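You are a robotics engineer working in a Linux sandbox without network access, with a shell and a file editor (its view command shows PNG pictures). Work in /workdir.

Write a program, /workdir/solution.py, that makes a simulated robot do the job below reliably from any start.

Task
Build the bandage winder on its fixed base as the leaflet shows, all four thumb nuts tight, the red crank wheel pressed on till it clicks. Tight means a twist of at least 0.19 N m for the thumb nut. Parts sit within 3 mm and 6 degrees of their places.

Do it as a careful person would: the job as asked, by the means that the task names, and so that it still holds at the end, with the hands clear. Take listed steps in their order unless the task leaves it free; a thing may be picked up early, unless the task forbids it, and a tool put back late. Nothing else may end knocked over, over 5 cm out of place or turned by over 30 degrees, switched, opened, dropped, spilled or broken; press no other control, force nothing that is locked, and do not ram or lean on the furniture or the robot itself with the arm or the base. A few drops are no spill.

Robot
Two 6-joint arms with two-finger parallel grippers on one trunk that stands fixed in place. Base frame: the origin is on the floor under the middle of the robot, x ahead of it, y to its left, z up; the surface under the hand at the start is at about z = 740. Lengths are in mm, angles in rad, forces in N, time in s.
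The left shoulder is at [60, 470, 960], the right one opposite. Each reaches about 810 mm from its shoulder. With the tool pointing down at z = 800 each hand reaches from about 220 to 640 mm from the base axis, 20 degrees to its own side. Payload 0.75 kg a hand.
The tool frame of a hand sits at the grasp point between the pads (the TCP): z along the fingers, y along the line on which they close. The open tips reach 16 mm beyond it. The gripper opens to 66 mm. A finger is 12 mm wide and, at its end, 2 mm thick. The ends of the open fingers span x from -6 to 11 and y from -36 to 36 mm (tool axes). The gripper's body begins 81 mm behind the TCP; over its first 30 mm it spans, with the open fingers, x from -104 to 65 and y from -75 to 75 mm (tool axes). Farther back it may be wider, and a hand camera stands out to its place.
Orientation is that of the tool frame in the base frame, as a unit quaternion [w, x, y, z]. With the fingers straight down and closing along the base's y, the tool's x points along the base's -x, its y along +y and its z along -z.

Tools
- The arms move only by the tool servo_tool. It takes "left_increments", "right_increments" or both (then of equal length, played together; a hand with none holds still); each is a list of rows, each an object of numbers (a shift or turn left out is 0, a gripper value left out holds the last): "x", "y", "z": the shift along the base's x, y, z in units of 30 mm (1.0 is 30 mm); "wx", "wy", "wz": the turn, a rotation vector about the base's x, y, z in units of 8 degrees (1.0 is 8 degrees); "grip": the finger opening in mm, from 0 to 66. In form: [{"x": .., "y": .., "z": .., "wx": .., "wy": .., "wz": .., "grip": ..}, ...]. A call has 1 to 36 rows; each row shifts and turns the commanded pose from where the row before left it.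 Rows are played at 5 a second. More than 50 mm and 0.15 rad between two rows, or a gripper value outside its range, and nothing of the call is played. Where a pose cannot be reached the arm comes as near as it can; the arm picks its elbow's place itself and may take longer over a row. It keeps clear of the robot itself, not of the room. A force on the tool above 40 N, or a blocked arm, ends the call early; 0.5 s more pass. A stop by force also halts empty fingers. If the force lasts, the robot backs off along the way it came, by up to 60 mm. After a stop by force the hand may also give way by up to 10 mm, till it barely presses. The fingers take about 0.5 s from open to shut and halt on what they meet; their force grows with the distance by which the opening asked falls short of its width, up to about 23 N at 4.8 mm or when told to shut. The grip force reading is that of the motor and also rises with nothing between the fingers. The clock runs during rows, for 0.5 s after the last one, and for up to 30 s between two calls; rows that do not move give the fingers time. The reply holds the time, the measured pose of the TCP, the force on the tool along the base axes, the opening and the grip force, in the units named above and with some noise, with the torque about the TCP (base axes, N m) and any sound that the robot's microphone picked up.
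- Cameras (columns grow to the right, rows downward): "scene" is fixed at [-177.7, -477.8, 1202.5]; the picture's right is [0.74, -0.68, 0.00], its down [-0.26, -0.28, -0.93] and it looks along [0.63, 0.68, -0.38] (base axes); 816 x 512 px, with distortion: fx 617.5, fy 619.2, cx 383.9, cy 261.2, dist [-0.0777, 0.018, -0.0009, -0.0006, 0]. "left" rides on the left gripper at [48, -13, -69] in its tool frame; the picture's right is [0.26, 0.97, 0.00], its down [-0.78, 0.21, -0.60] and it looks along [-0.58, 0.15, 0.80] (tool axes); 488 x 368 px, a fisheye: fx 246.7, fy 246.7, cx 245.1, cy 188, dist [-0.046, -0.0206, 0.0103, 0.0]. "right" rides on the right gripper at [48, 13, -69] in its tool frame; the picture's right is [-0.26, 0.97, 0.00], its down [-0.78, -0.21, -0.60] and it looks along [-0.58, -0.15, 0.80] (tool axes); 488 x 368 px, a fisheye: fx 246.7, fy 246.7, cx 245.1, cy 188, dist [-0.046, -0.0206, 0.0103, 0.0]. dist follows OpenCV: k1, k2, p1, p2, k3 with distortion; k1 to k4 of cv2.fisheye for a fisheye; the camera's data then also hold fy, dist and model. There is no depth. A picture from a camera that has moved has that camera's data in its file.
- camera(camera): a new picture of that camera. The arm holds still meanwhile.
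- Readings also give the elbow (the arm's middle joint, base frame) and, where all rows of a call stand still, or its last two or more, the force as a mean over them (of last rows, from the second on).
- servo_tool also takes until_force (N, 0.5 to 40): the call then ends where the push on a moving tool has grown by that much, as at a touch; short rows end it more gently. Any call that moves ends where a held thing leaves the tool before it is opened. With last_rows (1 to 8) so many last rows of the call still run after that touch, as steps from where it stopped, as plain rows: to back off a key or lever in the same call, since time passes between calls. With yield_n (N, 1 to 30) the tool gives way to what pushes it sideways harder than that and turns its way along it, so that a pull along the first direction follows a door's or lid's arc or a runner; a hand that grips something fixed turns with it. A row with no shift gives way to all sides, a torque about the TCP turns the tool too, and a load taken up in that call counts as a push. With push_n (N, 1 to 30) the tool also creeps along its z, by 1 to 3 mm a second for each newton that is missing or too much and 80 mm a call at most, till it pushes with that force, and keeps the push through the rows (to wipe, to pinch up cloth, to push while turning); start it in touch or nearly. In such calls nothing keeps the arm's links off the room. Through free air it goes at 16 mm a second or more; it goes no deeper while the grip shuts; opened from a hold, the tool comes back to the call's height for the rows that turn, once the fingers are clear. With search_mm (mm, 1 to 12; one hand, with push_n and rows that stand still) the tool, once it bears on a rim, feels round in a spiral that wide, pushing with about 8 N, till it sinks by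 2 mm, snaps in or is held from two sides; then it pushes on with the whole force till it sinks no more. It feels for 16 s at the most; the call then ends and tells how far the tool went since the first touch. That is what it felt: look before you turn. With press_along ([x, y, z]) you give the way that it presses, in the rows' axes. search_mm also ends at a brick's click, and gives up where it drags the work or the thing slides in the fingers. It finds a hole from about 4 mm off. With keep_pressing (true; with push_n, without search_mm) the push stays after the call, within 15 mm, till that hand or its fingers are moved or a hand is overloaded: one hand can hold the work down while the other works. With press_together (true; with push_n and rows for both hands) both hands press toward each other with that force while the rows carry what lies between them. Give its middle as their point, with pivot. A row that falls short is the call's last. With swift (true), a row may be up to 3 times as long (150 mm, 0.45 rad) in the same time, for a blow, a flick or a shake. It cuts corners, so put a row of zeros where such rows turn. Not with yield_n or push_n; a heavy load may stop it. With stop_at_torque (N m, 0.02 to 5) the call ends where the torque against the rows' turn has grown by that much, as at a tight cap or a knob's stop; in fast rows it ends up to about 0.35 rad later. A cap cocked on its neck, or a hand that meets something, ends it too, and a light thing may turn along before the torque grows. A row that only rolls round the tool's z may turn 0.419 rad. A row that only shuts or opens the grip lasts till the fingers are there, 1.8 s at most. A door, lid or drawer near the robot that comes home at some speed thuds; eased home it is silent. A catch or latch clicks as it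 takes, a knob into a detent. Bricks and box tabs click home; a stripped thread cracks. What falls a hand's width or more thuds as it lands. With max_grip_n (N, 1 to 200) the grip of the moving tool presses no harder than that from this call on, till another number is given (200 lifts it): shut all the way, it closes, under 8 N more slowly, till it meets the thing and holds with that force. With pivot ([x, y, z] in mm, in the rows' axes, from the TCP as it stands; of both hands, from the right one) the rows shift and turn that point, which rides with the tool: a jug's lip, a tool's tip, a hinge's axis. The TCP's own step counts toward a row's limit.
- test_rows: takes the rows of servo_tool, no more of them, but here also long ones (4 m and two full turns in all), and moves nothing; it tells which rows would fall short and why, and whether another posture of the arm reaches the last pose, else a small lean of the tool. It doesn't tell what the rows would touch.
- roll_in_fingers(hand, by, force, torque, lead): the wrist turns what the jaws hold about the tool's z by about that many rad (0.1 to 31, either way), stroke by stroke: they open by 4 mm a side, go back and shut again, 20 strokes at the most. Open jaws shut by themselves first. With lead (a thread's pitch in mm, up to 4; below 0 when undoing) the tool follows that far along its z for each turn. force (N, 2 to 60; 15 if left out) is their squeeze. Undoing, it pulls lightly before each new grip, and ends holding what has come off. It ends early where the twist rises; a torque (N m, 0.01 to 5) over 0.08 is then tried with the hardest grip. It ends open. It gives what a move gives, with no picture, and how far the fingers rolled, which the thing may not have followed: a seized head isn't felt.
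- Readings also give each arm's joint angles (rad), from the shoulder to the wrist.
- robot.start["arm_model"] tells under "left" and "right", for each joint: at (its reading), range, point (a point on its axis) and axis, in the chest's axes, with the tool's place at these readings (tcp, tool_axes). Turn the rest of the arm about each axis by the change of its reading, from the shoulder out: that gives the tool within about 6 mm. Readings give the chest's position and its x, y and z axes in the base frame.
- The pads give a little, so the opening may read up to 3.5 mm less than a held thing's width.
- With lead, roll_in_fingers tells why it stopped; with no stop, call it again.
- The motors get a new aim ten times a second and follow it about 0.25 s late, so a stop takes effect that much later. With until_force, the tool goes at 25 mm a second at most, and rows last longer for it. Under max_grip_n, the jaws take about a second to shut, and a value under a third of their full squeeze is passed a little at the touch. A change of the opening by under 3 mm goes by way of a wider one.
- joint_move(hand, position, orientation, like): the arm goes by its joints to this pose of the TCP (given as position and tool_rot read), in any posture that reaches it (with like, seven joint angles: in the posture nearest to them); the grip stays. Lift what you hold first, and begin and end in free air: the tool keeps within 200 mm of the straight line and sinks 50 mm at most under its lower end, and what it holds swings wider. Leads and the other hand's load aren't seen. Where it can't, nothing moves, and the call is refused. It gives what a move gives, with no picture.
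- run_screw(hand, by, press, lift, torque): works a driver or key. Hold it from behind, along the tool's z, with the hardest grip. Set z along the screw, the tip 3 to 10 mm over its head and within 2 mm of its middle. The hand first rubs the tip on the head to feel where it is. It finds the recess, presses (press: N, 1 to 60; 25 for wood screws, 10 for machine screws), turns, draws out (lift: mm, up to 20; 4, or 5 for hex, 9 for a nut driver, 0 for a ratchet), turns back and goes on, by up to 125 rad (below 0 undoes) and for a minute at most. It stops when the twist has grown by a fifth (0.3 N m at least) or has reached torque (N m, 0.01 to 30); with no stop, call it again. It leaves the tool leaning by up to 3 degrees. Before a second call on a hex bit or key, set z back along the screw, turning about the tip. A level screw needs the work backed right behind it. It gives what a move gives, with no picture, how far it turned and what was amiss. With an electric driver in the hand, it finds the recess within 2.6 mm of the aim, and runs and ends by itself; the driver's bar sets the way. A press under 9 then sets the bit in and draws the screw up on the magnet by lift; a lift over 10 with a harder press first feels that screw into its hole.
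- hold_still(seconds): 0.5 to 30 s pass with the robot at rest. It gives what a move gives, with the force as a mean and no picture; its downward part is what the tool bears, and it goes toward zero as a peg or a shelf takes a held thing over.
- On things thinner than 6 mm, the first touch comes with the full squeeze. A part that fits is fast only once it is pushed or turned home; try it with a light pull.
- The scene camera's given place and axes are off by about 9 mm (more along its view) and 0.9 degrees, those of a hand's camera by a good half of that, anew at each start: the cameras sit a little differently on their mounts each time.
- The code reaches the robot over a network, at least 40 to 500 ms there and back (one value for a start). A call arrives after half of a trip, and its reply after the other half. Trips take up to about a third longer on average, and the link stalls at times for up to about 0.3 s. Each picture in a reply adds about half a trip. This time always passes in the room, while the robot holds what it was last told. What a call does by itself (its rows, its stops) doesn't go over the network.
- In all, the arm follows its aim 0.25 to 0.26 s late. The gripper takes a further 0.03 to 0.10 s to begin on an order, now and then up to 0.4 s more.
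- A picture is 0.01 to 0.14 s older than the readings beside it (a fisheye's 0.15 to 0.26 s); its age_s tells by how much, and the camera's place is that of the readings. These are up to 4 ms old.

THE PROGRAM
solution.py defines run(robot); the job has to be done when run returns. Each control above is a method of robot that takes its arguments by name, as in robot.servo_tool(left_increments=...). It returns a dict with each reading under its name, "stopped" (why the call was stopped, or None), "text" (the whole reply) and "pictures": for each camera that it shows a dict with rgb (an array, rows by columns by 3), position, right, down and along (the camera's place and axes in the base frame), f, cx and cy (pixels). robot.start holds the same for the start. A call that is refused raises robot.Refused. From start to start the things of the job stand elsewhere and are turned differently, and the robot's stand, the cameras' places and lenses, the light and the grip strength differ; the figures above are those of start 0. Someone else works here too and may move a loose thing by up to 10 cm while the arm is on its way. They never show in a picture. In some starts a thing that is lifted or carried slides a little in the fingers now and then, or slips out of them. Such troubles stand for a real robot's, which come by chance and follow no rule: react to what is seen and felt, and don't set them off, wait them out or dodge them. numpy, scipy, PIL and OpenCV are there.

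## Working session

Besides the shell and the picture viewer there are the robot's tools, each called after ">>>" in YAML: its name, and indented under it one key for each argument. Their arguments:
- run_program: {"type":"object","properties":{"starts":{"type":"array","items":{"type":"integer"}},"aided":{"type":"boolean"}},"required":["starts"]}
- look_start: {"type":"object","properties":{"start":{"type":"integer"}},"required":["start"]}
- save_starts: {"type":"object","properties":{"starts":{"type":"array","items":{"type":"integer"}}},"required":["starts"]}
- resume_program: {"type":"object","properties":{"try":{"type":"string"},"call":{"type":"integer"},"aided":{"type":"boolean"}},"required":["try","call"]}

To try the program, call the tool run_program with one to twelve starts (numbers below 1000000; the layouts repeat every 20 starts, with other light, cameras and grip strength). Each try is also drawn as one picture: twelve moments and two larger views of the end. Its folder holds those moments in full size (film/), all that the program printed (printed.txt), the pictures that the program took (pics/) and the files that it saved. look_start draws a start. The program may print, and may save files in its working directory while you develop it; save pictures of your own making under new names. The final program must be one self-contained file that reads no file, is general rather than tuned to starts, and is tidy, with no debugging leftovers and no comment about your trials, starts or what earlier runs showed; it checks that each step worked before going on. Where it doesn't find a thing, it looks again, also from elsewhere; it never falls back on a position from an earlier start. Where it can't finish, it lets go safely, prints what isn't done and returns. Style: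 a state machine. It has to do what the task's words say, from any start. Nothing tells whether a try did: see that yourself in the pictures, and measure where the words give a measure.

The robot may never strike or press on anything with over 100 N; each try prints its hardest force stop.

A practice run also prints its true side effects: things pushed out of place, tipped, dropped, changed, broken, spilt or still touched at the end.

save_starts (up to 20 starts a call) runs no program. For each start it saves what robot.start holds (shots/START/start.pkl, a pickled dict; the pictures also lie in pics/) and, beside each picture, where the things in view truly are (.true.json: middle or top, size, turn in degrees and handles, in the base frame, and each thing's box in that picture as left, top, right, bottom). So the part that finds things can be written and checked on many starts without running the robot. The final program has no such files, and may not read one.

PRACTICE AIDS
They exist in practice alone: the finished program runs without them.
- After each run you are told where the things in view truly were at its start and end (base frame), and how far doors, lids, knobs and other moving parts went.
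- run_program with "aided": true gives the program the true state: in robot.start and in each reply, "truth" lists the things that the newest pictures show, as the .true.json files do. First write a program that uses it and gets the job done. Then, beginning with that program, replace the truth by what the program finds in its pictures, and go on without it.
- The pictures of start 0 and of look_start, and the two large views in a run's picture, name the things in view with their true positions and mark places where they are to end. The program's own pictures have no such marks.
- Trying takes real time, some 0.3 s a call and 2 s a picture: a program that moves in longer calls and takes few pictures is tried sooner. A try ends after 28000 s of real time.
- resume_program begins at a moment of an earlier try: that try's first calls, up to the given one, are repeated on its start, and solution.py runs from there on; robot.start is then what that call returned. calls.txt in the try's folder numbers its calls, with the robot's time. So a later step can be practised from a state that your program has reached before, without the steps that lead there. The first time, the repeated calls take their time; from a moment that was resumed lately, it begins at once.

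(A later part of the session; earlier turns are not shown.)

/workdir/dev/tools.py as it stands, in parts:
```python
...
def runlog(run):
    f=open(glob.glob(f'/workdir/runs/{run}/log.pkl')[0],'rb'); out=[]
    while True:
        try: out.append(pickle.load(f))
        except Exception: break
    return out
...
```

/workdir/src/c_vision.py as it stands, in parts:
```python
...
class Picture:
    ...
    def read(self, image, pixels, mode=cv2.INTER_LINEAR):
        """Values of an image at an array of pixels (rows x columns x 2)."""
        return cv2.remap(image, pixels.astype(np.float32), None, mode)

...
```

```bash
cd /workdir; for f in dev/base.py dev/harness.py dev/x9.py dev/mk.sh dev/ed.py dev/tools.py tmp/i1.py tmp/mock.py; do echo "#### $f"; cat $f; done; ps aux | grep python | head
```

```text
#### dev/base.py
def drive(job,state,until,most=4):
    while state not in until:
        note('STATE',state,job.step.name if job.todo else '', round(job.arm.reply['time']) if job.arm else 0,round(_time.process_time()))
        job.next=state; dump_state(job,f'state_{Logged.count:04d}_{state}.pkl')
        try: state=getattr(job,state)()
        except Trouble as e:
            note('TROUBLE',e); job.failures+=1; state='recover'
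            if job.failures>most: return None
    job.next=state; dump_state(job,f'state_{Logged.count:04d}_{state}.pkl')
    return state
def resume(robot,fn):
    import glob
    fn=glob.glob('/workdir/runs/'+fn)[0]; Logged.count=int(fn.split('state_')[1][:4]); r=Logged(robot); job=load_state(fn,r); return r,job
def g6(a,b): return gap(a,b)/sigmas(1,1)
#### dev/harness.py


# ======================= development harness =======================
import gzip as _gz, pickle as _pk, io as _io, time as _time, os as _os, traceback as _tb
np.set_printoptions(precision=2, suppress=True, linewidth=200)
_notes = open('notes.txt', 'w') if globals().get('_LIVE', True) else None
class Logged:
    count = 0
    def __init__(s, robot):
        s.r = robot; s.start = robot.start; s.Refused = robot.Refused; s.f = open('log.pkl', 'wb'); _pk.dump(('start', {'base': Logged.count}, robot.start), s.f)
    def __getattr__(s, name):
        def call(**k):
            o = getattr(s.r, name)(**k); Logged.count += 1; _pk.dump((name, k, o), s.f); s.f.flush(); return o
        return call
def note(*a):
    t = ' '.join(str(round(float(x), 2)) if isinstance(x, (float, np.floating)) else str(x) for x in a)
    if _notes: _notes.write(f'[{Logged.count}] {t}\n'); _notes.flush()
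    elif globals().get('VERBOSE'): print(t)
def _models(): return {**{('M', k): v for k, v in MODELS.items()}, **{('F', k): v for k, v in FINGERS.items()}, **{('G', k): v for k, v in GRIPPER.items()}}
def dump_state(obj, fn):
    ids = {id(v): k for k, v in _models().items()}
    class P(_pk.Pickler):
        def persistent_id(s, o):
            if isinstance(o, Logged): return ('robot', 0)
            if isinstance(o, Model): return ids.get(id(o))
            if isinstance(o, type) and globals().get(o.__name__) is o and o.__module__ == Arm.__module__: return ('class', o.__name__)
        def reducer_override(s, o):
            if isinstance(o, dict) or isinstance(o, type) or type(o).__module__ != Arm.__module__ or not hasattr(o, '__dict__') or callable(o): return NotImplemented
            d = dict(o.__dict__)
            if 'reply' in d: d['reply'] = {k: v for k, v in d['reply'].items() if k != 'pictures'}
            return (object.__new__, (type(o),), d)
    with _gz.open(fn, 'wb', 1) as f: P(f).dump(obj)
def load_state(fn, robot=None):
    class U(_pk.Unpickler):
        def persistent_load(s, k): return robot if k[0] == 'robot' else globals()[k[1]] if k[0] == 'class' else _models()[k]
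    return U(_gz.open(fn, 'rb') if open(fn,'rb').read(2)==b'\x1f\x8b' else open(fn,'rb')).load()
if _notes:
    _os.makedirs('pre', exist_ok=True); _look = World.look
    def _spy(self, arm, *a, **k):
        dump_state(self, f'pre/{Logged.count + 1:04d}.pkl'); return _look(self, arm, *a, **k)
    World.look = _spy
#### dev/x9.py
def tell(job,what):
    a=job.arm; lag=gap(a.chain.forward(a.q),a.chain.forward(a.command))/sigmas(1,1)
    note('  ',what,job.feet().ravel(),'lag',lag,'F',a.force,'T',a.torque,a.width,[l for l in a.reply['text'].split('\n') if not l.startswith(('left','right','time','chest','stops so','truth'))])
def press_wheel(self):
    arm,depth=self.arm,self.step.depth
    for h in (4,-2,-8,-14):
        arm.push(arm.line(self.holding(h),4)); tell(self,'pushed')
        if self.feet()[0,2]<1: break
    arm.push(arm.line(self.holding(-8),4)); tell(self,'pushed'); self.look_at_load()
    arm.push(arm.line(self.holding(6),4)); tell(self,'pulled'); self.look_at_load()
    return 'release'
Job.press_wheel=press_wheel
_tighten=Job.tighten
def tighten(self):
    out=_tighten(self); arm=self.arm
    yaw=heading(inv(self.world.plate.T@self.step.seat)@arm.T@inv(self.grasp)); h=self.feet()[0,2]; T0=arm.T; tell(self,'curve')
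    for k in range(1,14):
        try: arm.push(arm.joints(self.world.plate.T@self.step.seat@shift(z=h)@turn('z',[yaw-1.5*k])@self.grasp),3)
        except Trouble as e: note('stop',e); break
        note('   curve',1.5*k,gap(T0,arm.T)/sigmas(1,1),'F',arm.force,'T',arm.torque,arm.width,arm.reply.get('sound'))
    return out
Job.tighten=tighten
def which(robot):
    import pickle
    return min(range(20),key=lambda i: norm(np.array(pickle.load(open(f'/workdir/shots/{i}/start.pkl','rb'))['right_position'])-robot.start['right_position']))
WH=(0,1,5,6,7,14); PLANS={19:(1,9,10,12),11:(1,9,12,10),12:(1,9,10),0:(0,8,11,13),14:(0,1,8,9,11),1:WH,4:(0,1,5,6,7,9,14),18:WH,8:WH,15:WH}
def run(robot):
    try:
        i=which(robot); note('START',i)
        job=Job(Logged(robot)); job.todo=[STEPS[k] for k in PLANS[i]]
        drive(job,'survey',('inspect',),4)
    except Exception: note(_tb.format_exc())
#### dev/mk.sh
#!/bin/bash
cd /workdir && cat src/*.py dev/harness.py dev/base.py "$@" > solution.py && python -m py_compile solution.py
#### dev/ed.py
def sub(fn,a,b,n=1):
    fn='/workdir/'+fn
    s=open(fn).read(); assert s.count(a)>=1,(fn,a); open(fn,'w').write(s.replace(a,b,n))
def cut(fn,a,b,new):
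    fn='/workdir/'+fn
    s=open(fn).read(); i=s.index(a); j=s.index(b,i) if b else len(s); open(fn,'w').write(s[:i]+new+s[j:])
A,B,C,D,E,F,G=['src/'+n+'.py' for n in ('a_geometry','b_models','c_vision','d_arm','e_world','f_plan','g_job')]
#### dev/tools.py
import glob,json,pickle,sys,os,time
for f in sorted(glob.glob('/workdir/src/*.py')): exec(compile(open(f).read(),f,'exec'))
_LIVE=False; exec(compile(open("/workdir/dev/harness.py").read(),"harness","exec"))
np.set_printoptions(precision=2,suppress=True,linewidth=170)
def runlog(run):
    f=open(glob.glob(f'/workdir/runs/{run}/log.pkl')[0],'rb'); out=[]
    while True:
        try: out.append(pickle.load(f))
        except Exception: break
    return out
def show(p,outlines=(),sc=2,crop=None,pts=(),gamma=.7):
    im=(np.clip(p.rgb/1.7,0,1)**gamma*255).astype(np.uint8)[:,:,::-1]
    x0,y0,x1,y1=crop or (0,0,im.shape[1],im.shape[0])
    im=cv2.warpAffine(np.ascontiguousarray(im),np.array([[sc,0,-x0*sc],[0,sc,-y0*sc]],float),(int((x1-x0)*sc),int((y1-y0)*sc)),flags=cv2.INTER_CUBIC)
    for o in outlines:
        px=p.project(apply(inv(p.T)@o.body.T,o.points)); m=o.misses()
        for q,w,e in zip(px,o.weight,m):
            c=(0,255,0) if w>.3 and abs(e)<1.2 else (0,0,255) if w>.3 else (255,0,255)
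            cv2.circle(im,tuple(int(v) for v in np.rint((q-(x0,y0))*sc*16)),12,c,-1,cv2.LINE_AA,4)
    for q in pts: cv2.drawMarker(im,tuple(int(v) for v in np.rint((np.array(q)-(x0,y0))*sc)),(0,255,255),cv2.MARKER_CROSS,8)
    return im
def sheet(ims,cols,fn='/workdir/tmp/a.png',labels=None):
    h=max(i.shape[0] for i in ims); w=max(i.shape[1] for i in ims)
    ims=[cv2.copyMakeBorder(i,0,h-i.shape[0],0,w-i.shape[1],0) for i in ims]
    for k,i in enumerate(ims): cv2.putText(i,str(labels[k] if labels else k),(3,16),0,0.5,(0,255,255),1)
    while len(ims)%cols: ims.append(np.zeros_like(ims[0]))
    cv2.imwrite(fn,np.vstack([np.hstack(ims[j:j+cols]) for j in range(0,len(ims),cols)]))
KIND={'winder cheek':'cheek','brass bearing':'bearing','clamp bar':'bar','guide roller':'roller','winder spindle':'spindle','thumb nut':'nut','crank wheel':'wheel','notched rest':'rack'}
def truth_things(i):
    T={}
    for c in('scene','left','right'):
        for t in json.load(open(f'/workdir/shots/{i%20}/pics/000_{c}.true.json'))['things']: T[(t['name'],tuple(t['centre']))]=t
    return list(T.values())
def truth_pose(t):
    k=KIND.get(t['name'])
    if not k: return None
    x,y,z=t['centre']
    return k,(flat(x,y,z,t['yaw'])@shift(y=10*(k=='spindle')) if k in('roller','spindle') else flat(x,y,z-t['size'][2]/2,t['yaw']+(0 if k=='wheel' else 90)))
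BASES={i:(490,120) for i in range(20)}; BASES.update({0:(440,170),3:(440,70),4:(490,70),10:(440,70),16:(440,70),18:(440,70),19:(440,70)})
def start_of(i): return pickle.load(open(f'/workdir/shots/{i}/start.pkl','rb'))
def gd(A,B): g=gap(A,B); g[3:]/=DEG; return g
BASES.update({8:(540,70),9:(490,70)})
def seats():
    P=np.eye(4); out=[]
    out+=[('cheek',shift(y=s*70)) for s in (1,-1)]
    out+=[('roller',shift(x,0,f+3.85)) for x,f in ROLLER_SLOTS]
    out+=[('bearing',shift(NOTCH_X,s*70,NOTCH_FLOOR)) for s in (1,-1)]
    out+=[('spindle',shift(NOTCH_X,0,SPINDLE_HEIGHT))]
    out+=[('bar',shift(0,s*70,56)) for s in (1,-1)]
    out+=[('nut',shift(a*70,b*70,68)) for a in (1,-1) for b in (1,-1)]
    out+=[('wheel',shift(NOTCH_X,SPINDLE_STOP,SPINDLE_HEIGHT)@turn('x',90))]
    return out
def true_world(i):
    class R: start=start_of(i)
    w=World(R()); w.plate.lay(flat(*BASES[i],758),np.zeros(6))
    for x in map(truth_pose,truth_things(i)):
        if x and w.of(x[0],'unseen'): w.of(x[0],'unseen')[0].lay(x[1],np.zeros(6))
    return w
class Feed:
    def camera(s,camera): return s.now
def relook(run,n,search=False,log=None):
    """world after redoing the look of call n"""
    log=log or runlog(run); r=Feed(); base=log[0][1].get('base',0); name,k,r.now=log[n-base]; assert name=='camera',name
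    fn=f'/workdir/runs/{run}/pre/{n:04d}.pkl'
    if os.path.exists(fn): w=load_state(fn,r)
    else:
        c=[f for f in sorted(glob.glob(f'/workdir/runs/{run}/state_*')) if int(f.split('state_')[1][:4])<n][-1]; w=load_state(c,r).world
        for a in w.arms: a.read(log[n-1][2] if log[n-1][0]!='camera' else log[n-2][2])
    a=w.left if k['camera']=='left' else w.right
    return w,a,w.look(a,search)
def overlay(w,a,p,**k): return show(p,[Outline(p,b,w.hiding(a)).search(2) for b in w.known()],**k)
def track_commands(run,side):
    """yields call number, dead-reckoned joint commands of all rows (less sag), measured q"""
    log=runlog(run); st=log[0][2]; ch=Chain(st,side)
    def rd(o):
        w,x,y,z=o[side+'_tool_rot']; return inv(ch.shoulder)@pose(o[side+'_position'],Rotation.from_quat([x,y,z,w]).as_matrix())
    q=ch.inverse(rd(st)); C=ch.forward(q+Arm.SAG*ch.weight(q))
    for n,(name,k,o) in enumerate(log):
        if name=='servo_tool' and side+'_increments' in k:
            Cs=[]
            for r in k[side+'_increments']:
                C=moved(C,np.array([r.get(a,0) for a in ('x','y','z','wx','wy','wz')])*sigmas(30,8)); Cs.append(C)
            c=ch.inverse(np.array(Cs)); yield n,c-Arm.SAG*ch.weight(c),ch.inverse(rd(o)),o
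            if o['stopped']: C=rd(o)
BASES[12]=(540,70)
def topview(w,extra=(),sc=1.0):
    im=np.full((int(620*sc),int(1000*sc),3),235,np.uint8); px=lambda P: np.rint(np.c_[560-P[:,1],830-P[:,0]]*sc).astype(np.int32)
    col=dict(plate=(60,90,140),rack=(120,190,220),cheek=(200,100,30),roller=(190,230,240),bearing=(0,190,220),spindle=(130,130,130),bar=(80,150,200),nut=(0,0,0),wheel=(0,0,220))
    rr,cc=np.nonzero(w.strangers>0)
    for q in px(np.c_[AREA_X[cc],AREA_Y[rr]]): cv2.circle(im,tuple(map(int,q)),1,(200,160,200),-1)
    for p in w.known():
        for s in p.model.solids: cv2.fillConvexPoly(im,cv2.convexHull(px(apply(p.T,s.points))),(200,200,200) if p.kind=='plate' and s.material==MATERIAL['steel'] else col[p.kind])
    for P in extra:
        for q in px(P): cv2.circle(im,tuple(map(int,q)),1,(0,160,0),-1)
    for s in(1,-1): cv2.circle(im,tuple(map(int,px(np.array([[60,s*470]]))[0])),int(600*sc),(160,160,160),1); cv2.circle(im,tuple(map(int,px(np.array([[60,s*470]]))[0])),int(700*sc),(160,160,160),1)
    return im
#### tmp/i1.py
# per-turn scores of loose parts against truth
exec(open('/workdir/dev/tools.py').read())
out=[]
for run in sys.argv[2:]:
    log=runlog(run); fns=sorted(glob.glob(f'runs/{run}/pre/*.pkl'))
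    for k,fn in enumerate(fns):
        n=int(fn[-8:-4])
        if n>=len(log) or log[n][0]!='camera': continue
        if n>40 and k%3: continue
        tr=[x for x in map(truth_pose,log[n][2].get('truth',[])) if x and x[0] in('spindle','bearing','cheek') and x[1][2,3]<763]
        if not tr: continue
        w,a,f=relook(run,n,n<40,log); p=f.picture
        for kind,Tt in tr:
            c=[q for q in w.of(kind,'loose') if norm(q.T[:2,3]-Tt[:2,3])<25]
            if not c: continue
            part=c[0]; T0=flat(*part.T[:3,3],heading(Tt)+wrap(heading(part.T)-heading(Tt),180 if kind!='bearing' else 1e-6)); part.state='unseen'; hiding=w.hiding(a); res=[]
            for yaw in TURNS[kind]:
                part.lay(T0@turn('z',yaw+(np.random.uniform(-12,12) if kind=='bearing' else 0)),on_table(3,6)); fit=Fit(p,[part],hiding,10); sh,col=w.colour(p,part,hiding); o=fit.outlines.get(part)
                res.append((abs(wrap(heading(part.T)-heading(Tt),180 if kind=='bearing' else 360)),fit.share(part,0),fit.match(part),len(o.points) if o else 0,sh,col)); fit.undo()
            part.lay(T0,on_table(3,3)); out.append((run,n,kind,norm(T0[:3,3]-p.T[:3,3]),np.array(res)))
pickle.dump(out,open(sys.argv[1],'wb'))
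#### tmp/mock.py
exec(open('/workdir/dev/tools.py').read())
exec(open('/workdir/dev/base.py').read())
if os.environ.get('X'): exec(open('/workdir/dev/'+os.environ['X']+'.py').read())
dump_state=lambda *a: None; VERBOSE=len(sys.argv)>2
class Mock:
    def __init__(s,i):
        s.start=start_of(i); s.t=0; s.calls=0; s.w=dict(left=66,right=66); s.ch={k:Chain(s.start,k) for k in s.w}; s.C={}
        for k in s.w:
            w,x,y,z=s.start[k+'_tool_rot']; q=s.ch[k].inverse(inv(s.ch[k].shoulder)@pose(s.start[k+'_position'],Rotation.from_quat([x,y,z,w]).as_matrix()))
            s.C[k]=s.ch[k].forward(q+Arm.SAG*s.ch[k].weight(q))
        s.q={k:s.ch[k].inverse(s.C[k]) for k in s.w}
    def reply(s):
        o=dict(time=s.t,stopped=None,text='')
        for k in s.w:
            T=s.ch[k].shoulder@s.ch[k].forward(s.q[k]); x,y,z,w=Rotation.from_matrix(T[:3,:3]).as_quat()
            o.update({k+'_position':T[:3,3],k+'_tool_rot':[w,x,y,z],k+'_gripper_width':s.w[k],k+'_wrist_force':[0,0,0],k+'_ft_torque':[0,0,0],k+'_grip_force':20})
        return o
    def servo_tool(s,**k):
        side='left' if 'left_increments' in k else 'right'; s.calls+=1; s.t+=.8; ch=s.ch[side]
        for r in k[side+'_increments']:
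            s.C[side]=moved(s.C[side],np.array([r.get(a,0) for a in ('x','y','z','wx','wy','wz')])*sigmas(30,8)); s.t+=.2
            c=ch.inverse(s.C[side]); c=c-Arm.SAG*ch.weight(c); s.q[side]=np.clip(s.q[side],c-Arm.BAND,c+Arm.BAND)
            if 'grip' in r: s.w[side]=r['grip'] or job.handling.width-.5
        return s.reply()
i=int(sys.argv[1]); r=Mock(i); job=Job(r); w=job.world; tw=true_world(i)
for p,t in zip(w.parts,tw.parts):
    if t.state=='loose': p.lay(t.T,np.zeros(6))
looks=[0]
def look(self,arm,search=True): looks[0]+=1; return SimpleNamespace(share=lambda *a:1.0,match=lambda *a:1.0,picture=SimpleNamespace(T=arm.camera.T),outlines={})
World.look=look; World.identify=lambda *a:None; World.search=lambda *a:None; World.map_strangers=lambda *a:None
until=[s for s in ('start_nut','inspect') if not hasattr(Job,s)]+['done']
print(drive(job,'survey',until),len(job.todo),'time',r.t,'calls',r.calls,'looks',looks)
if job.todo:
  for p in w.of(job.step.kind,'loose'): p.state='unseen'
  try: job.search()
  except Trouble as e: print(e)
  print(job.recover())
agent     6360  0.0  0.0   4320  2636 ?        S    22:07   0:00 grep python
```

```bash
cd /workdir; ls runs | tr '\n' ' '; df -h . | tail -1; cat tmp/u5.py; cat tmp/v.py; cat tmp/n.sh; ls runs/016_start1/pre | wc -l
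sed -i 's/^pickle.dump(out,open(sys.argv\[1\],.wb.))/    pickle.dump(out,open(sys.argv[1],"wb")); print(run,len(out),flush=True)/' tmp/i1.py; tail -3 tmp/i1.py
OMP_NUM_THREADS=1 nohup python tmp/i1.py tmp/i1a.pkl 016_start1 016_start4 016_start18 016_start8 016_start15 > tmp/i1a.txt 2>&1 &
OMP_NUM_THREADS=1 nohup python tmp/i1.py tmp/i1b.pkl 016_start19 016_start11 016_start12 016_start0 016_start14 > tmp/i1b.txt 2>&1 &
```

```text
002_start1 003_start1 004_start0 005_start17 005_start7 006_start17 006_start7 007_start0 007_start1 007_start2 007_start3 007_start4 007_start5 007_start6 007_start7 007_start8 007_start9 008_start10 008_start11 008_start12 008_start13 009_start12 010_start12 011_start12 012_start0 012_start1 012_start11 012_start14 012_start16 012_start19 012_start3 012_start8 013_start0 013_start1 013_start11 013_start14 013_start16 013_start19 013_start3 013_start8 014_start0 014_start1 014_start11 014_start18 014_start19 014_start3 014_start4 014_start8 015_start19 016_start0 016_start1 016_start11 016_start12 016_start14 016_start15 016_start18 016_start19 016_start4 016_start8 /dev/vda        252G  4.6G   77G   6% /
exec(open('/workdir/dev/tools.py').read())
def replay(run,verbose=False,last=20):
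    log=runlog(run); i=int(run.split('start')[1])%20
    r=Feed(); r.start=log[0][2]; w=World(r); ims=[]; t0=time.time(); hist=[]
    for n,k,o in log[1:last+1]:
        if n=='servo_tool':
            for a in w.arms: a.read(o)
        else:
            r.now=o; a=w.left if k['camera']=='left' else w.right
            if verbose: print('--- view',len(hist))
            f=w.look(a); p=f.picture
            hist.append(f"{len(w.known())}/{f.share(w.plate):.2f}")
            if verbose: ims.append(overlay(w,a,p,sc=1.1,crop=(0,0,488,290)))
    tr=[x for x in map(truth_pose,truth_things(i)) if x]+[('plate',flat(*BASES[i],758))]
    G=flat(*BASES[i],758)@inv(w.plate.T); out=[]
    for p in w.parts:
        if p.state=='unseen': out.append('NO '+p.kind); continue
        c=[gd(T,G@p.T) for k,T in tr if k==p.kind]
        if not c: continue
        g=min(c,key=lambda g:norm(g[:3])); g[5]=0 if p.kind in('nut','wheel') else wrap(g[5],180) if p.kind in('bar','roller','bearing','rack') else g[5]
        if norm(g[:2])>2.5 or abs(g[5])>2: out.append(f'{p.kind}{g[[0,1,5]].round(1)}')
    print(run,round(time.time()-t0),'s',' '.join(hist),w.plate.T[:2,3].round(),out)
    if verbose: sheet(ims,3)
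    return w
if __name__=='__main__':
    if sys.argv[1]=='v': VERBOSE=True; replay(sys.argv[2].replace('_','_start'),verbose=True)
    else:
        for a in sys.argv[1:]: replay(a.replace('_','_start'),last=20 if a[:3]!='007' else 22)
exec(open('/workdir/dev/tools.py').read())
VERBOSE=True; ims=[]; lab=[]; sc=2; search=False; cols=None; crop=(0,0,488,368); plain=False
for arg in sys.argv[1:]:
    if arg.startswith('sc='): sc=float(arg[3:]); continue
    if arg.startswith('cols='): cols=int(arg[5:]); continue
    if arg.startswith('crop='): crop=eval(arg[5:]); continue
    if arg=='search': search=True; continue
    if arg=='plain': plain=True; continue
    run,ns=arg.split(':'); run=run.replace('_','_start'); log=runlog(run)
    for n in map(int,ns.split(',')):
        w,a,f=relook(run,n,search,log); ims.append(show(f.picture,sc=sc,crop=crop) if plain else overlay(w,a,f.picture,sc=sc,crop=crop)); lab.append(f'{run}:{n}')
        print(run,n,' '.join(f'{b.kind}{"*" if b.state=="held" else ""}:{f.match(b):.2f}/{f.share(b):.2f}' for b in f.outlines))
sheet(ims,cols or min(len(ims),2 if sc>1.2 else 4),labels=lab)
#!/bin/bash
# usage: n.sh run_start from to
awk -v a=$2 -v b=${3:-99999} '{n=substr($1,2,length($1)-2)+0; if(n>=a&&n<=b) print}' /workdir/runs/${1/_/_start}/notes.txt | grep -v "identify" | cut -c1-${W:-170}
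103
                res.append((abs(wrap(heading(part.T)-heading(Tt),180 if kind=='bearing' else 360)),fit.share(part,0),fit.match(part),len(o.points) if o else 0,sh,col)); fit.undo()
            part.lay(T0,on_table(3,3)); out.append((run,n,kind,norm(T0[:3,3]-p.T[:3,3]),np.array(res)))
    pickle.dump(out,open(sys.argv[1],"wb")); print(run,len(out),flush=True)
```

```bash
cd /workdir; cat > tmp/k1.py <<'E'
exec(open('/workdir/dev/tools.py').read())
import collections
c=collections.Counter()
for run in ('016_start1','016_start4','016_start8','016_start15','016_start18'):
    log=runlog(run)
    for n,(name,k,o) in enumerate(log):
        for l in o.get('text','').split('\n'):
            if 'heard' in l: print(run,n,name,repr(l[:150]),[k for k in o if 'heard' in k or 'sound' in k])
print(list(log[30][2].keys())); print(log[30][2]['text'][:1500])
E
OMP_NUM_THREADS=1 python tmp/k1.py; for s in 1 4 15; do grep -n -A40 "route crank" runs/016_start$s/notes.txt | grep -v identify | cut -c1-210 | tail -32; done
```

```text
016_start1 217 servo_tool 'heard: snap' ['heard']
016_start1 219 servo_tool 'heard: pop' ['heard']
016_start1 230 servo_tool 'heard: snap' ['heard']
016_start1 233 servo_tool 'heard: pop' ['heard']
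016_start4 216 servo_tool 'heard: snap' ['heard']
016_start8 305 servo_tool 'heard: snap' ['heard']
016_start8 307 servo_tool 'heard: pop' ['heard']
016_start8 319 servo_tool 'heard: snap' ['heard']
016_start8 321 servo_tool 'heard: pop' ['heard']
016_start8 332 servo_tool 'heard: snap' ['heard']
016_start8 349 servo_tool 'heard: pop' ['heard']
016_start8 361 servo_tool 'heard: snap' ['heard']
016_start8 363 servo_tool 'heard: pop' ['heard']
016_start8 375 servo_tool 'heard: snap' ['heard']
016_start8 433 servo_tool 'heard: pop' ['heard']
016_start8 445 servo_tool 'heard: snap' ['heard']
016_start8 447 servo_tool 'heard: pop' ['heard']
016_start8 459 servo_tool 'heard: snap' ['heard']
016_start8 462 servo_tool 'heard: pop' ['heard']
016_start8 474 servo_tool 'heard: snap' ['heard']
016_start8 490 servo_tool 'heard: pop' ['heard']
016_start8 502 servo_tool 'heard: snap' ['heard']
016_start8 518 servo_tool 'heard: pop' ['heard']
016_start8 530 servo_tool 'heard: snap' ['heard']
016_start15 364 servo_tool 'heard: snap' ['heard']
016_start15 394 servo_tool 'heard: pop' ['heard']
016_start15 406 servo_tool 'heard: snap' ['heard']
016_start15 408 servo_tool 'heard: pop' ['heard']
016_start15 419 servo_tool 'heard: snap' ['heard']
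016_start15 422 servo_tool 'heard: pop' ['heard']
016_start15 433 servo_tool 'heard: snap' ['heard']
['stopped', 'text', 'time', 'left_position', 'left_tool_rot', 'left_wrist_force', 'left_mean force', 'left_ft_torque', 'left_gripper_width', 'left_grip_force', 'left_joint angles', 'left_elbow', 'right_position', 'right_tool_rot', 'right_wrist_force', 'right_mean force', 'right_ft_torque', 'right_gripper_width', 'right_grip_force', 'right_joint angles', 'right_elbow', "right joints allow a turn about the tool's z of", 'chest position', 'chest axes', 'truth', 'pictures']
time: 85.1
left_position: [239.4, 424.0, 999.5]
left_tool_rot: [-0.023, 0.0, 0.999, -0.022]
left_wrist_force: [1.1, -1.0, -0.3]
left_mean force: [1.13, -0.2, 0.11]
left_ft_torque: [0.02, 0.0, -0.04]
left_gripper_width: 65.6
left_grip_force: 0.0
left_joint angles: [0.194, -0.543, 0.0, 2.276, 0.052, 1.445, 0.187]
left_elbow: [-44.4, 488.2, 1247.0]
right_position: [426.6, -105.9, 794.4]
right_tool_rot: [0.01, 0.016, 1.0, 0.014]
right_wrist_force: [-3.6, -4.8, 2.2]
right_mean force: [-5.05, -4.87, 1.8]
right_ft_torque: [-0.12, 0.09, 0.0]
right_gripper_width: 29.9
right_grip_force: 0.2
right_joint angles: [0.778, 0.749, 0.0, 1.328, 0.009, 1.031, 0.805]
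right_elbow: [234.4, -295.2, 1139.5]
right joints allow a turn about the tool's z of: [2.269, -3.84]
chest position: [-0.1, -0.1, 960.0]
chest axes: [[1.0, 0.0, 0.0], [0.0, 1.0, 0.0], [0.0, 0.0, 1.0]]
277-[209] load [0.64 0.73] [ 0.96  0.08  0.61  0.22 -0.57  0.15]
278-[209]   look 0.74 0.7 50.8 [ 2.39  2.45 48.62]
279-[209] STATE insert crank wheel 584 165
280-[211] load [0.73] [-0.01 -0.06 -0.11  0.17 -0.05  0.15]
281-[211]   look 0.74 0.71 50.8 [ 1.    1.65 26.33]
282-[212]   hover [-0.55  0.47 20.13]
283-[213]   down [0.6  0.18 9.75] [-9.8 -6.7  3.6]
284-[214] load [0.73] [ 0.04 -0.06 -0.    0.09  0.06  0.1 ]
285-[214]   look 0.74 0.73 50.8 [ 0.66 -0.16  9.88]
286-[214] STATE press_wheel crank wheel 592 167
287-[215]    pushed [ 0.77 -0.26  4.23] lag [ -2.4    1.11 -10.01  -0.38   0.77  -0.27] F [-9.8 -5.3  2.5] T [0.   0.02 0.16] 50.8 []
288-[216]    pushed [ 1.25 -0.69  0.08] lag [ -3.25   2.66 -10.69  -0.69   0.56   0.36] F [-10.3  -8.1   4. ] T [0.11 0.06 0.11] 50.8 []
289-[217]    pushed [ 1.9  -1.45 -1.89] lag [ -4.4    6.57 -10.75  -0.34   0.36   0.  ] F [-23.3 -25.7  10.4] T [-0.04  0.06 -0.08] 50.8 ['heard: snap']
290-[218] load [0.69 0.67 0.68 0.69 0.67 0.68 0.59 0.44 0.55 0.37 0.68] [-0.04 -0.01 -0.33  0.35 -0.51 -0.03]
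291-[218]   look 0.7 0.75 50.8 [ 1.88 -1.1  -1.6 ]
292-[219]    pulled [ 0.49 -0.13  5.52] lag [ 1.23 -1.07 10.23  0.22 -0.95  0.01] F [ 9.2  7.7 -3.6] T [-0.03 -0.01 -0.13] 50.8 ['heard: pop']
293-[220] load [0.7  0.74] [ 0.02 -0.06 -0.06  0.22  0.32  0.13]
294-[220]   look 0.73 0.74 50.8 [ 0.51 -0.18  5.56]
295-[220] STATE release crank wheel 603 172
296-[222] STATE check crank wheel 609 172
297-[223]   mounted 0.76 0.62 [0.69 0.05 6.4 ]
298-[223] STATE regrip crank wheel 609 173
299-[228] STATE press_wheel crank wheel 620 174
300-[229]    pushed [0.76 0.18 5.01] lag [ -5.     0.02 -15.44  -0.71   1.09  -0.08] F [-3.3 -3.2  3.6] T [0.02 0.04 0.16] 51.1 []
301-[230]    pushed [ 1.31 -0.33 -0.44] lag [ -3.14   2.02 -11.16  -0.4    0.32  -0.08] F [-18.2 -16.4   6.4] T [ 0.05  0.03 -0.17] 51.1 ['heard: snap']
302-[231]    pushed [ 1.52 -0.87 -0.88] lag [ -3.47   7.88 -10.3    0.03   0.41  -0.37] F [-24.6 -28.8  12.3] T [-0.06  0.17  0.21] 51.1 []
303-[232] load [0.6  0.72 0.71 0.68 0.58 0.68 0.56 0.38 0.42 0.31 0.69] [-0.06 -0.41  0.92  0.29 -0.11  0.03]
304-[232]   look 0.73 0.54 51.1 [ 1.6  -1.16 -1.67]
305-[233]    pulled [ 1.61 -0.18 15.36] lag [ 0.45  8.54  9.22  1.07 -0.82 -0.36] F [10.7  6.9 -5.4] T [-0.08 -0.03 -0.14] 51.1 ['heard: pop']
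306-[234] load [0.71 0.7  0.7  0.68 0.69 0.7  0.67 0.45 0.54 0.41 0.7 ] [-0.11 -0.12  0.02  0.02 -0.14  0.15]
307-[234]   look 0.74 0.74 51.1 [ 1.88 -0.37 15.37]
308-[234] STATE release crank wheel 631 182
252-[208] load [0.48 0.68 0.68 0.66 0.65 0.43 0.65 0.41 0.63 0.29 0.7 ] [ 1.84  0.1   1.2  -0.41  5.41 -0.11]
253-[208]   look 0.67 0.77 50.2 [-2.11 -1.54 48.98]
254-[208] STATE insert crank wheel 603 197
255-[210] load [0.74] [ 0.1  -0.02 -0.04 -0.08  0.1   0.05]
256-[210]   look 0.75 0.64 50.2 [ 0.68 -2.15 25.23]
257-[211]   hover [ 0.54 -0.   19.41]
258-[212]   down [-0.75 -0.89 11.15] [-7.3 -5.5  3.4]
259-[213] load [0.74] [ 0.02  0.02 -0.04 -0.07  0.07  0.05]
260-[213]   look 0.76 0.54 50.2 [-0.69 -0.83 11.15]
261-[213] STATE press_wheel crank wheel 613 201
262-[214]    pushed [-0.57 -0.9   4.42] lag [ -2.44   1.02 -10.75  -0.47   0.47   0.17] F [-7.9 -5.7  3.5] T [0.07 0.03 0.11] 50.2 []
263-[215]    pushed [-1.44 -1.03 -0.31] lag [ -3.31   2.29 -10.75  -0.33   0.41   0.15] F [-8.6 -7.6  4.7] T [0.11 0.07 0.13] 50.2 []
264-[216]    pushed [-2.44 -0.62 -1.94] lag [-3.95  6.96 -9.64  0.06  0.46 -0.15] F [-20.9 -20.1   9.6] T [-0.16  0.15  0.18] 50.1 ['heard: snap']
265-[217] load [0.65 0.7  0.65 0.71 0.56 0.67 0.54 0.67 0.46 0.61 0.69] [-0.46 -0.01 -0.72  0.16 -2.11  0.06]
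266-[217]   look 0.72 0.38 50.1 [-2.27 -1.26 -1.8 ]
267-[218]    pulled [ 0.07 -0.65  2.71] lag [ 2.29 -4.58  8.28 -0.31 -1.36  0.03] F [12.4 13.2 -6.3] T [ 0.34  0.05 -0.12] 49.8 []
268-[219] load [0.7  0.74] [-0.43 -0.08 -0.86  0.19 -1.   -0.02]
269-[219]   look 0.75 0.48 49.8 [ 0.3  -1.5   3.22]
270-[219] STATE release crank wheel 627 207
271-[221] STATE check crank wheel 633 207
272-[222]   mounted 0.74 0.76 [ 0.03 -0.67  2.64]
273-[222] STATE regrip crank wheel 633 210
274-[227] STATE press_wheel crank wheel 646 212
275-[228]    pushed [-0.08 -0.66  2.85] lag [ -3.57  -4.9  -14.22  -0.84   1.54   0.07] F [1.6 2.7 2.7] T [-0.04 -0.08 -0.08] 50.0 []
276-[229]    pushed [-1.01 -0.48 -0.86] lag [ -2.73   1.69 -10.3   -0.35   0.69   0.14] F [-12.6 -10.6   4.8] T [0.12 0.04 0.01] 50.0 []
277-[230]    pushed [-1.57 -0.17 -1.17] lag [ -3.32   7.32 -10.06  -0.23   0.8    0.03] F [-19.1 -20.6   8.4] T [-0.05  0.15  0.15] 49.8 []
278-[231] load [0.46 0.58 0.54 0.57 0.41 0.56 0.38 0.54 0.35 0.51 0.56] [-0.3  -0.4  -0.11 -0.43 -1.82 -0.27]
279-[231]   look 0.67 0.41 49.8 [-1.77 -0.98 -1.39]
280-[232]    pulled [ 1.49 -0.45  3.21] lag [ 3.78 -4.19  8.23 -0.03 -0.62 -0.03] F [11.7 11.8 -6.3] T [0.25 0.05 0.03] 50.0 []
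281-[233] load [0.71 0.73] [-0.28 -0.22 -0.49  0.16 -1.06 -0.05]
282-[233]   look 0.74 0.43 50.0 [ 1.3  -1.08  3.44]
283-[233] STATE release crank wheel 657 218
351-[355] load [0.66 0.7  0.7  0.68 0.71 0.63 0.66 0.57 0.54 0.44 0.68] [ 0.95  0.01  0.22  0.35  1.62 -0.38]
352-[355]   look 0.7 0.61 50.1 [-0.08 -1.59 49.1 ]
353-[355] STATE insert crank wheel 1022 309
354-[357] load [0.71 0.7  0.73] [ 0.08 -0.03 -0.04  0.17  0.31 -0.29]
355-[357]   look 0.73 0.56 50.1 [-0.4  -1.25 25.89]
356-[358]   hover [-0.08  1.18 21.26]
357-[359]   hover [ 0.02 -0.53 19.47]
358-[360]   down [ 0.78  0.01 10.53] [-6.7 -5.8  2. ]
359-[361] load [0.72 0.72] [ 0.01 -0.03 -0.02  0.03 -0.01 -0.11]
360-[361]   look 0.75 0.59 50.1 [ 0.69 -0.   10.37]
361-[361] STATE press_wheel crank wheel 1034 312
362-[362]    pushed [ 0.39 -0.12  4.55] lag [ -1.81   0.92 -10.5   -0.58   0.58  -0.24] F [-8.7 -6.2  2.2] T [0.07 0.07 0.05] 50.1 []
363-[363]    pushed [ 0.38 -0.15 -0.16] lag [ -1.84   2.19 -10.58  -0.58   0.54  -0.27] F [-8.  -8.2  2.6] T [0.06 0.06 0.11] 50.1 []
364-[364]    pushed [-2.62  0.03 -2.41] lag [ -4.86   5.87 -10.06  -0.27   0.68  -0.29] F [-15.2 -18.9   7.7] T [0.01 0.07 0.11] 50.1 ['heard: snap']
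365-[365] load [0.7  0.71 0.68 0.68 0.68 0.63 0.53 0.48 0.49 0.47 0.72] [-0.01  0.   -0.09 -0.02 -0.11  0.03]
366-[365]   look 0.73 0.55 50.1 [-2.24  0.   -2.22]
367-[366]    pulled [0.97 0.27 2.73] lag [ 2.95 -3.69 10.61  0.16 -1.   -0.15] F [12.6 12.2 -7.1] T [-0.05 -0.08 -0.26] 49.7 []
368-[367] load [0.74] [ 0.03 -0.02 -0.06 -0.03  0.32  0.09]
369-[367]   look 0.76 0.67 49.7 [0.97 0.14 2.85]
370-[367] STATE release crank wheel 1045 316
371-[369] STATE check crank wheel 1050 316
372-[370]   mounted 0.74 0.64 [ 0.78 -0.43  3.37]
373-[370] STATE regrip crank wheel 1050 317
374-[375] STATE press_wheel crank wheel 1062 318
375-[376]    pushed [ 0.25 -0.8   2.67] lag [ -0.    -3.13 -10.1   -0.33   0.99  -0.35] F [-7.9 -4.7  4.5] T [-0.18 -0.09 -0.11] 50.0 []
376-[377]    pushed [-0.19 -0.68 -0.85] lag [ -2.6    1.47 -11.13  -0.32   0.49  -0.18] F [-11.9 -11.5   5.6] T [0.17 0.1  0.13] 50.0 []
377-[378]    pushed [-1.4   0.85 -2.36] lag [-3.47  6.31 -8.95  0.32  0.59 -0.66] F [-24.7 -27.5  11.4] T [-0.25  0.04  0.18] 49.5 []
378-[379] load [0.24 0.32 0.29 0.31 0.4  0.31 0.36 0.29 0.36 0.21 0.33] [ 1.63 -0.46 -1.42  0.14  5.84 -0.01]
379-[379]   look 0.46 0.58 49.5 [-1.99  1.4  -0.37]
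380-[380]    pulled [0.34 1.55 3.61] lag [ -2.52  -6.15 -12.7   -0.39   1.08  -0.24] F [0.  4.3 2.3] T [-0.29 -0.11 -0.23] 49.5 []
381-[381] load [0.46 0.62 0.49 0.6  0.43 0.62 0.4  0.58 0.28 0.22 0.6 ] [-1.94 -0.55  1.07  0.16 -5.71  0.04]
382-[381]   look 0.75 0.63 49.5 [-0.27  0.54  1.71]
```

```bash
cd /workdir; export OMP_NUM_THREADS=1; cat tmp/t.py; python tmp/t.py 016_1 spindle 205 224;  python tmp/t.py 016_4 spindle 205 235; python - <<'E'
exec(open('/workdir/dev/tools.py').read())
log=runlog('016_start1'); print(repr(log[217][2]['heard']))
E
cat tmp/i1a.txt tmp/i1b.txt
```

```text
exec(open('/workdir/dev/tools.py').read())
run=sys.argv[1].replace('_','_start'); log=runlog(run); base=log[0][1].get('base',0); last=None
for n in range(int(sys.argv[3]),int(sys.argv[4])+1):
    o=log[n-base][2]
    t=[(t['centre'],t['size'],t['yaw']) for t in o.get('truth',[]) if sys.argv[2] in t['name']]
    if t and t!=last: print(n,t); last=t
    extra=[l for l in o['text'].split('\n') if not l.startswith(('left','right','time','chest','stops so','stopped','truth'))]
    if extra and log[n-base][0]!='camera': print(n,extra)
205 [([528.0, 111.0, 807.0], [18.0, 18.0, 188.0], 0.0)]
216 [([528.0, 112.0, 807.0], [18.0, 18.0, 188.0], 1.0)]
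217 ['heard: snap']
219 [([527.0, 108.0, 807.0], [18.0, 18.0, 188.0], 1.0)]
219 ['heard: pop']
205 [([528.0, 58.0, 807.0], [18.0, 18.0, 188.0], 0.0)]
212 [([528.0, 62.0, 807.0], [18.0, 18.0, 188.0], 0.0)]
216 [([528.0, 62.0, 807.0], [18.0, 18.0, 188.0], 1.0)]
216 ['heard: snap']
218 [([527.0, 58.0, 807.0], [18.0, 18.0, 188.0], 0.0)]
227 [([528.0, 59.0, 807.0], [18.0, 18.0, 188.0], 0.0)]
229 [([528.0, 62.0, 807.0], [18.0, 18.0, 188.0], 1.0)]
232 [([527.0, 58.0, 807.0], [18.0, 18.0, 188.0], 0.0)]
234 [([528.0, 58.0, 807.0], [18.0, 18.0, 188.0], 0.0)]
'snap'
```

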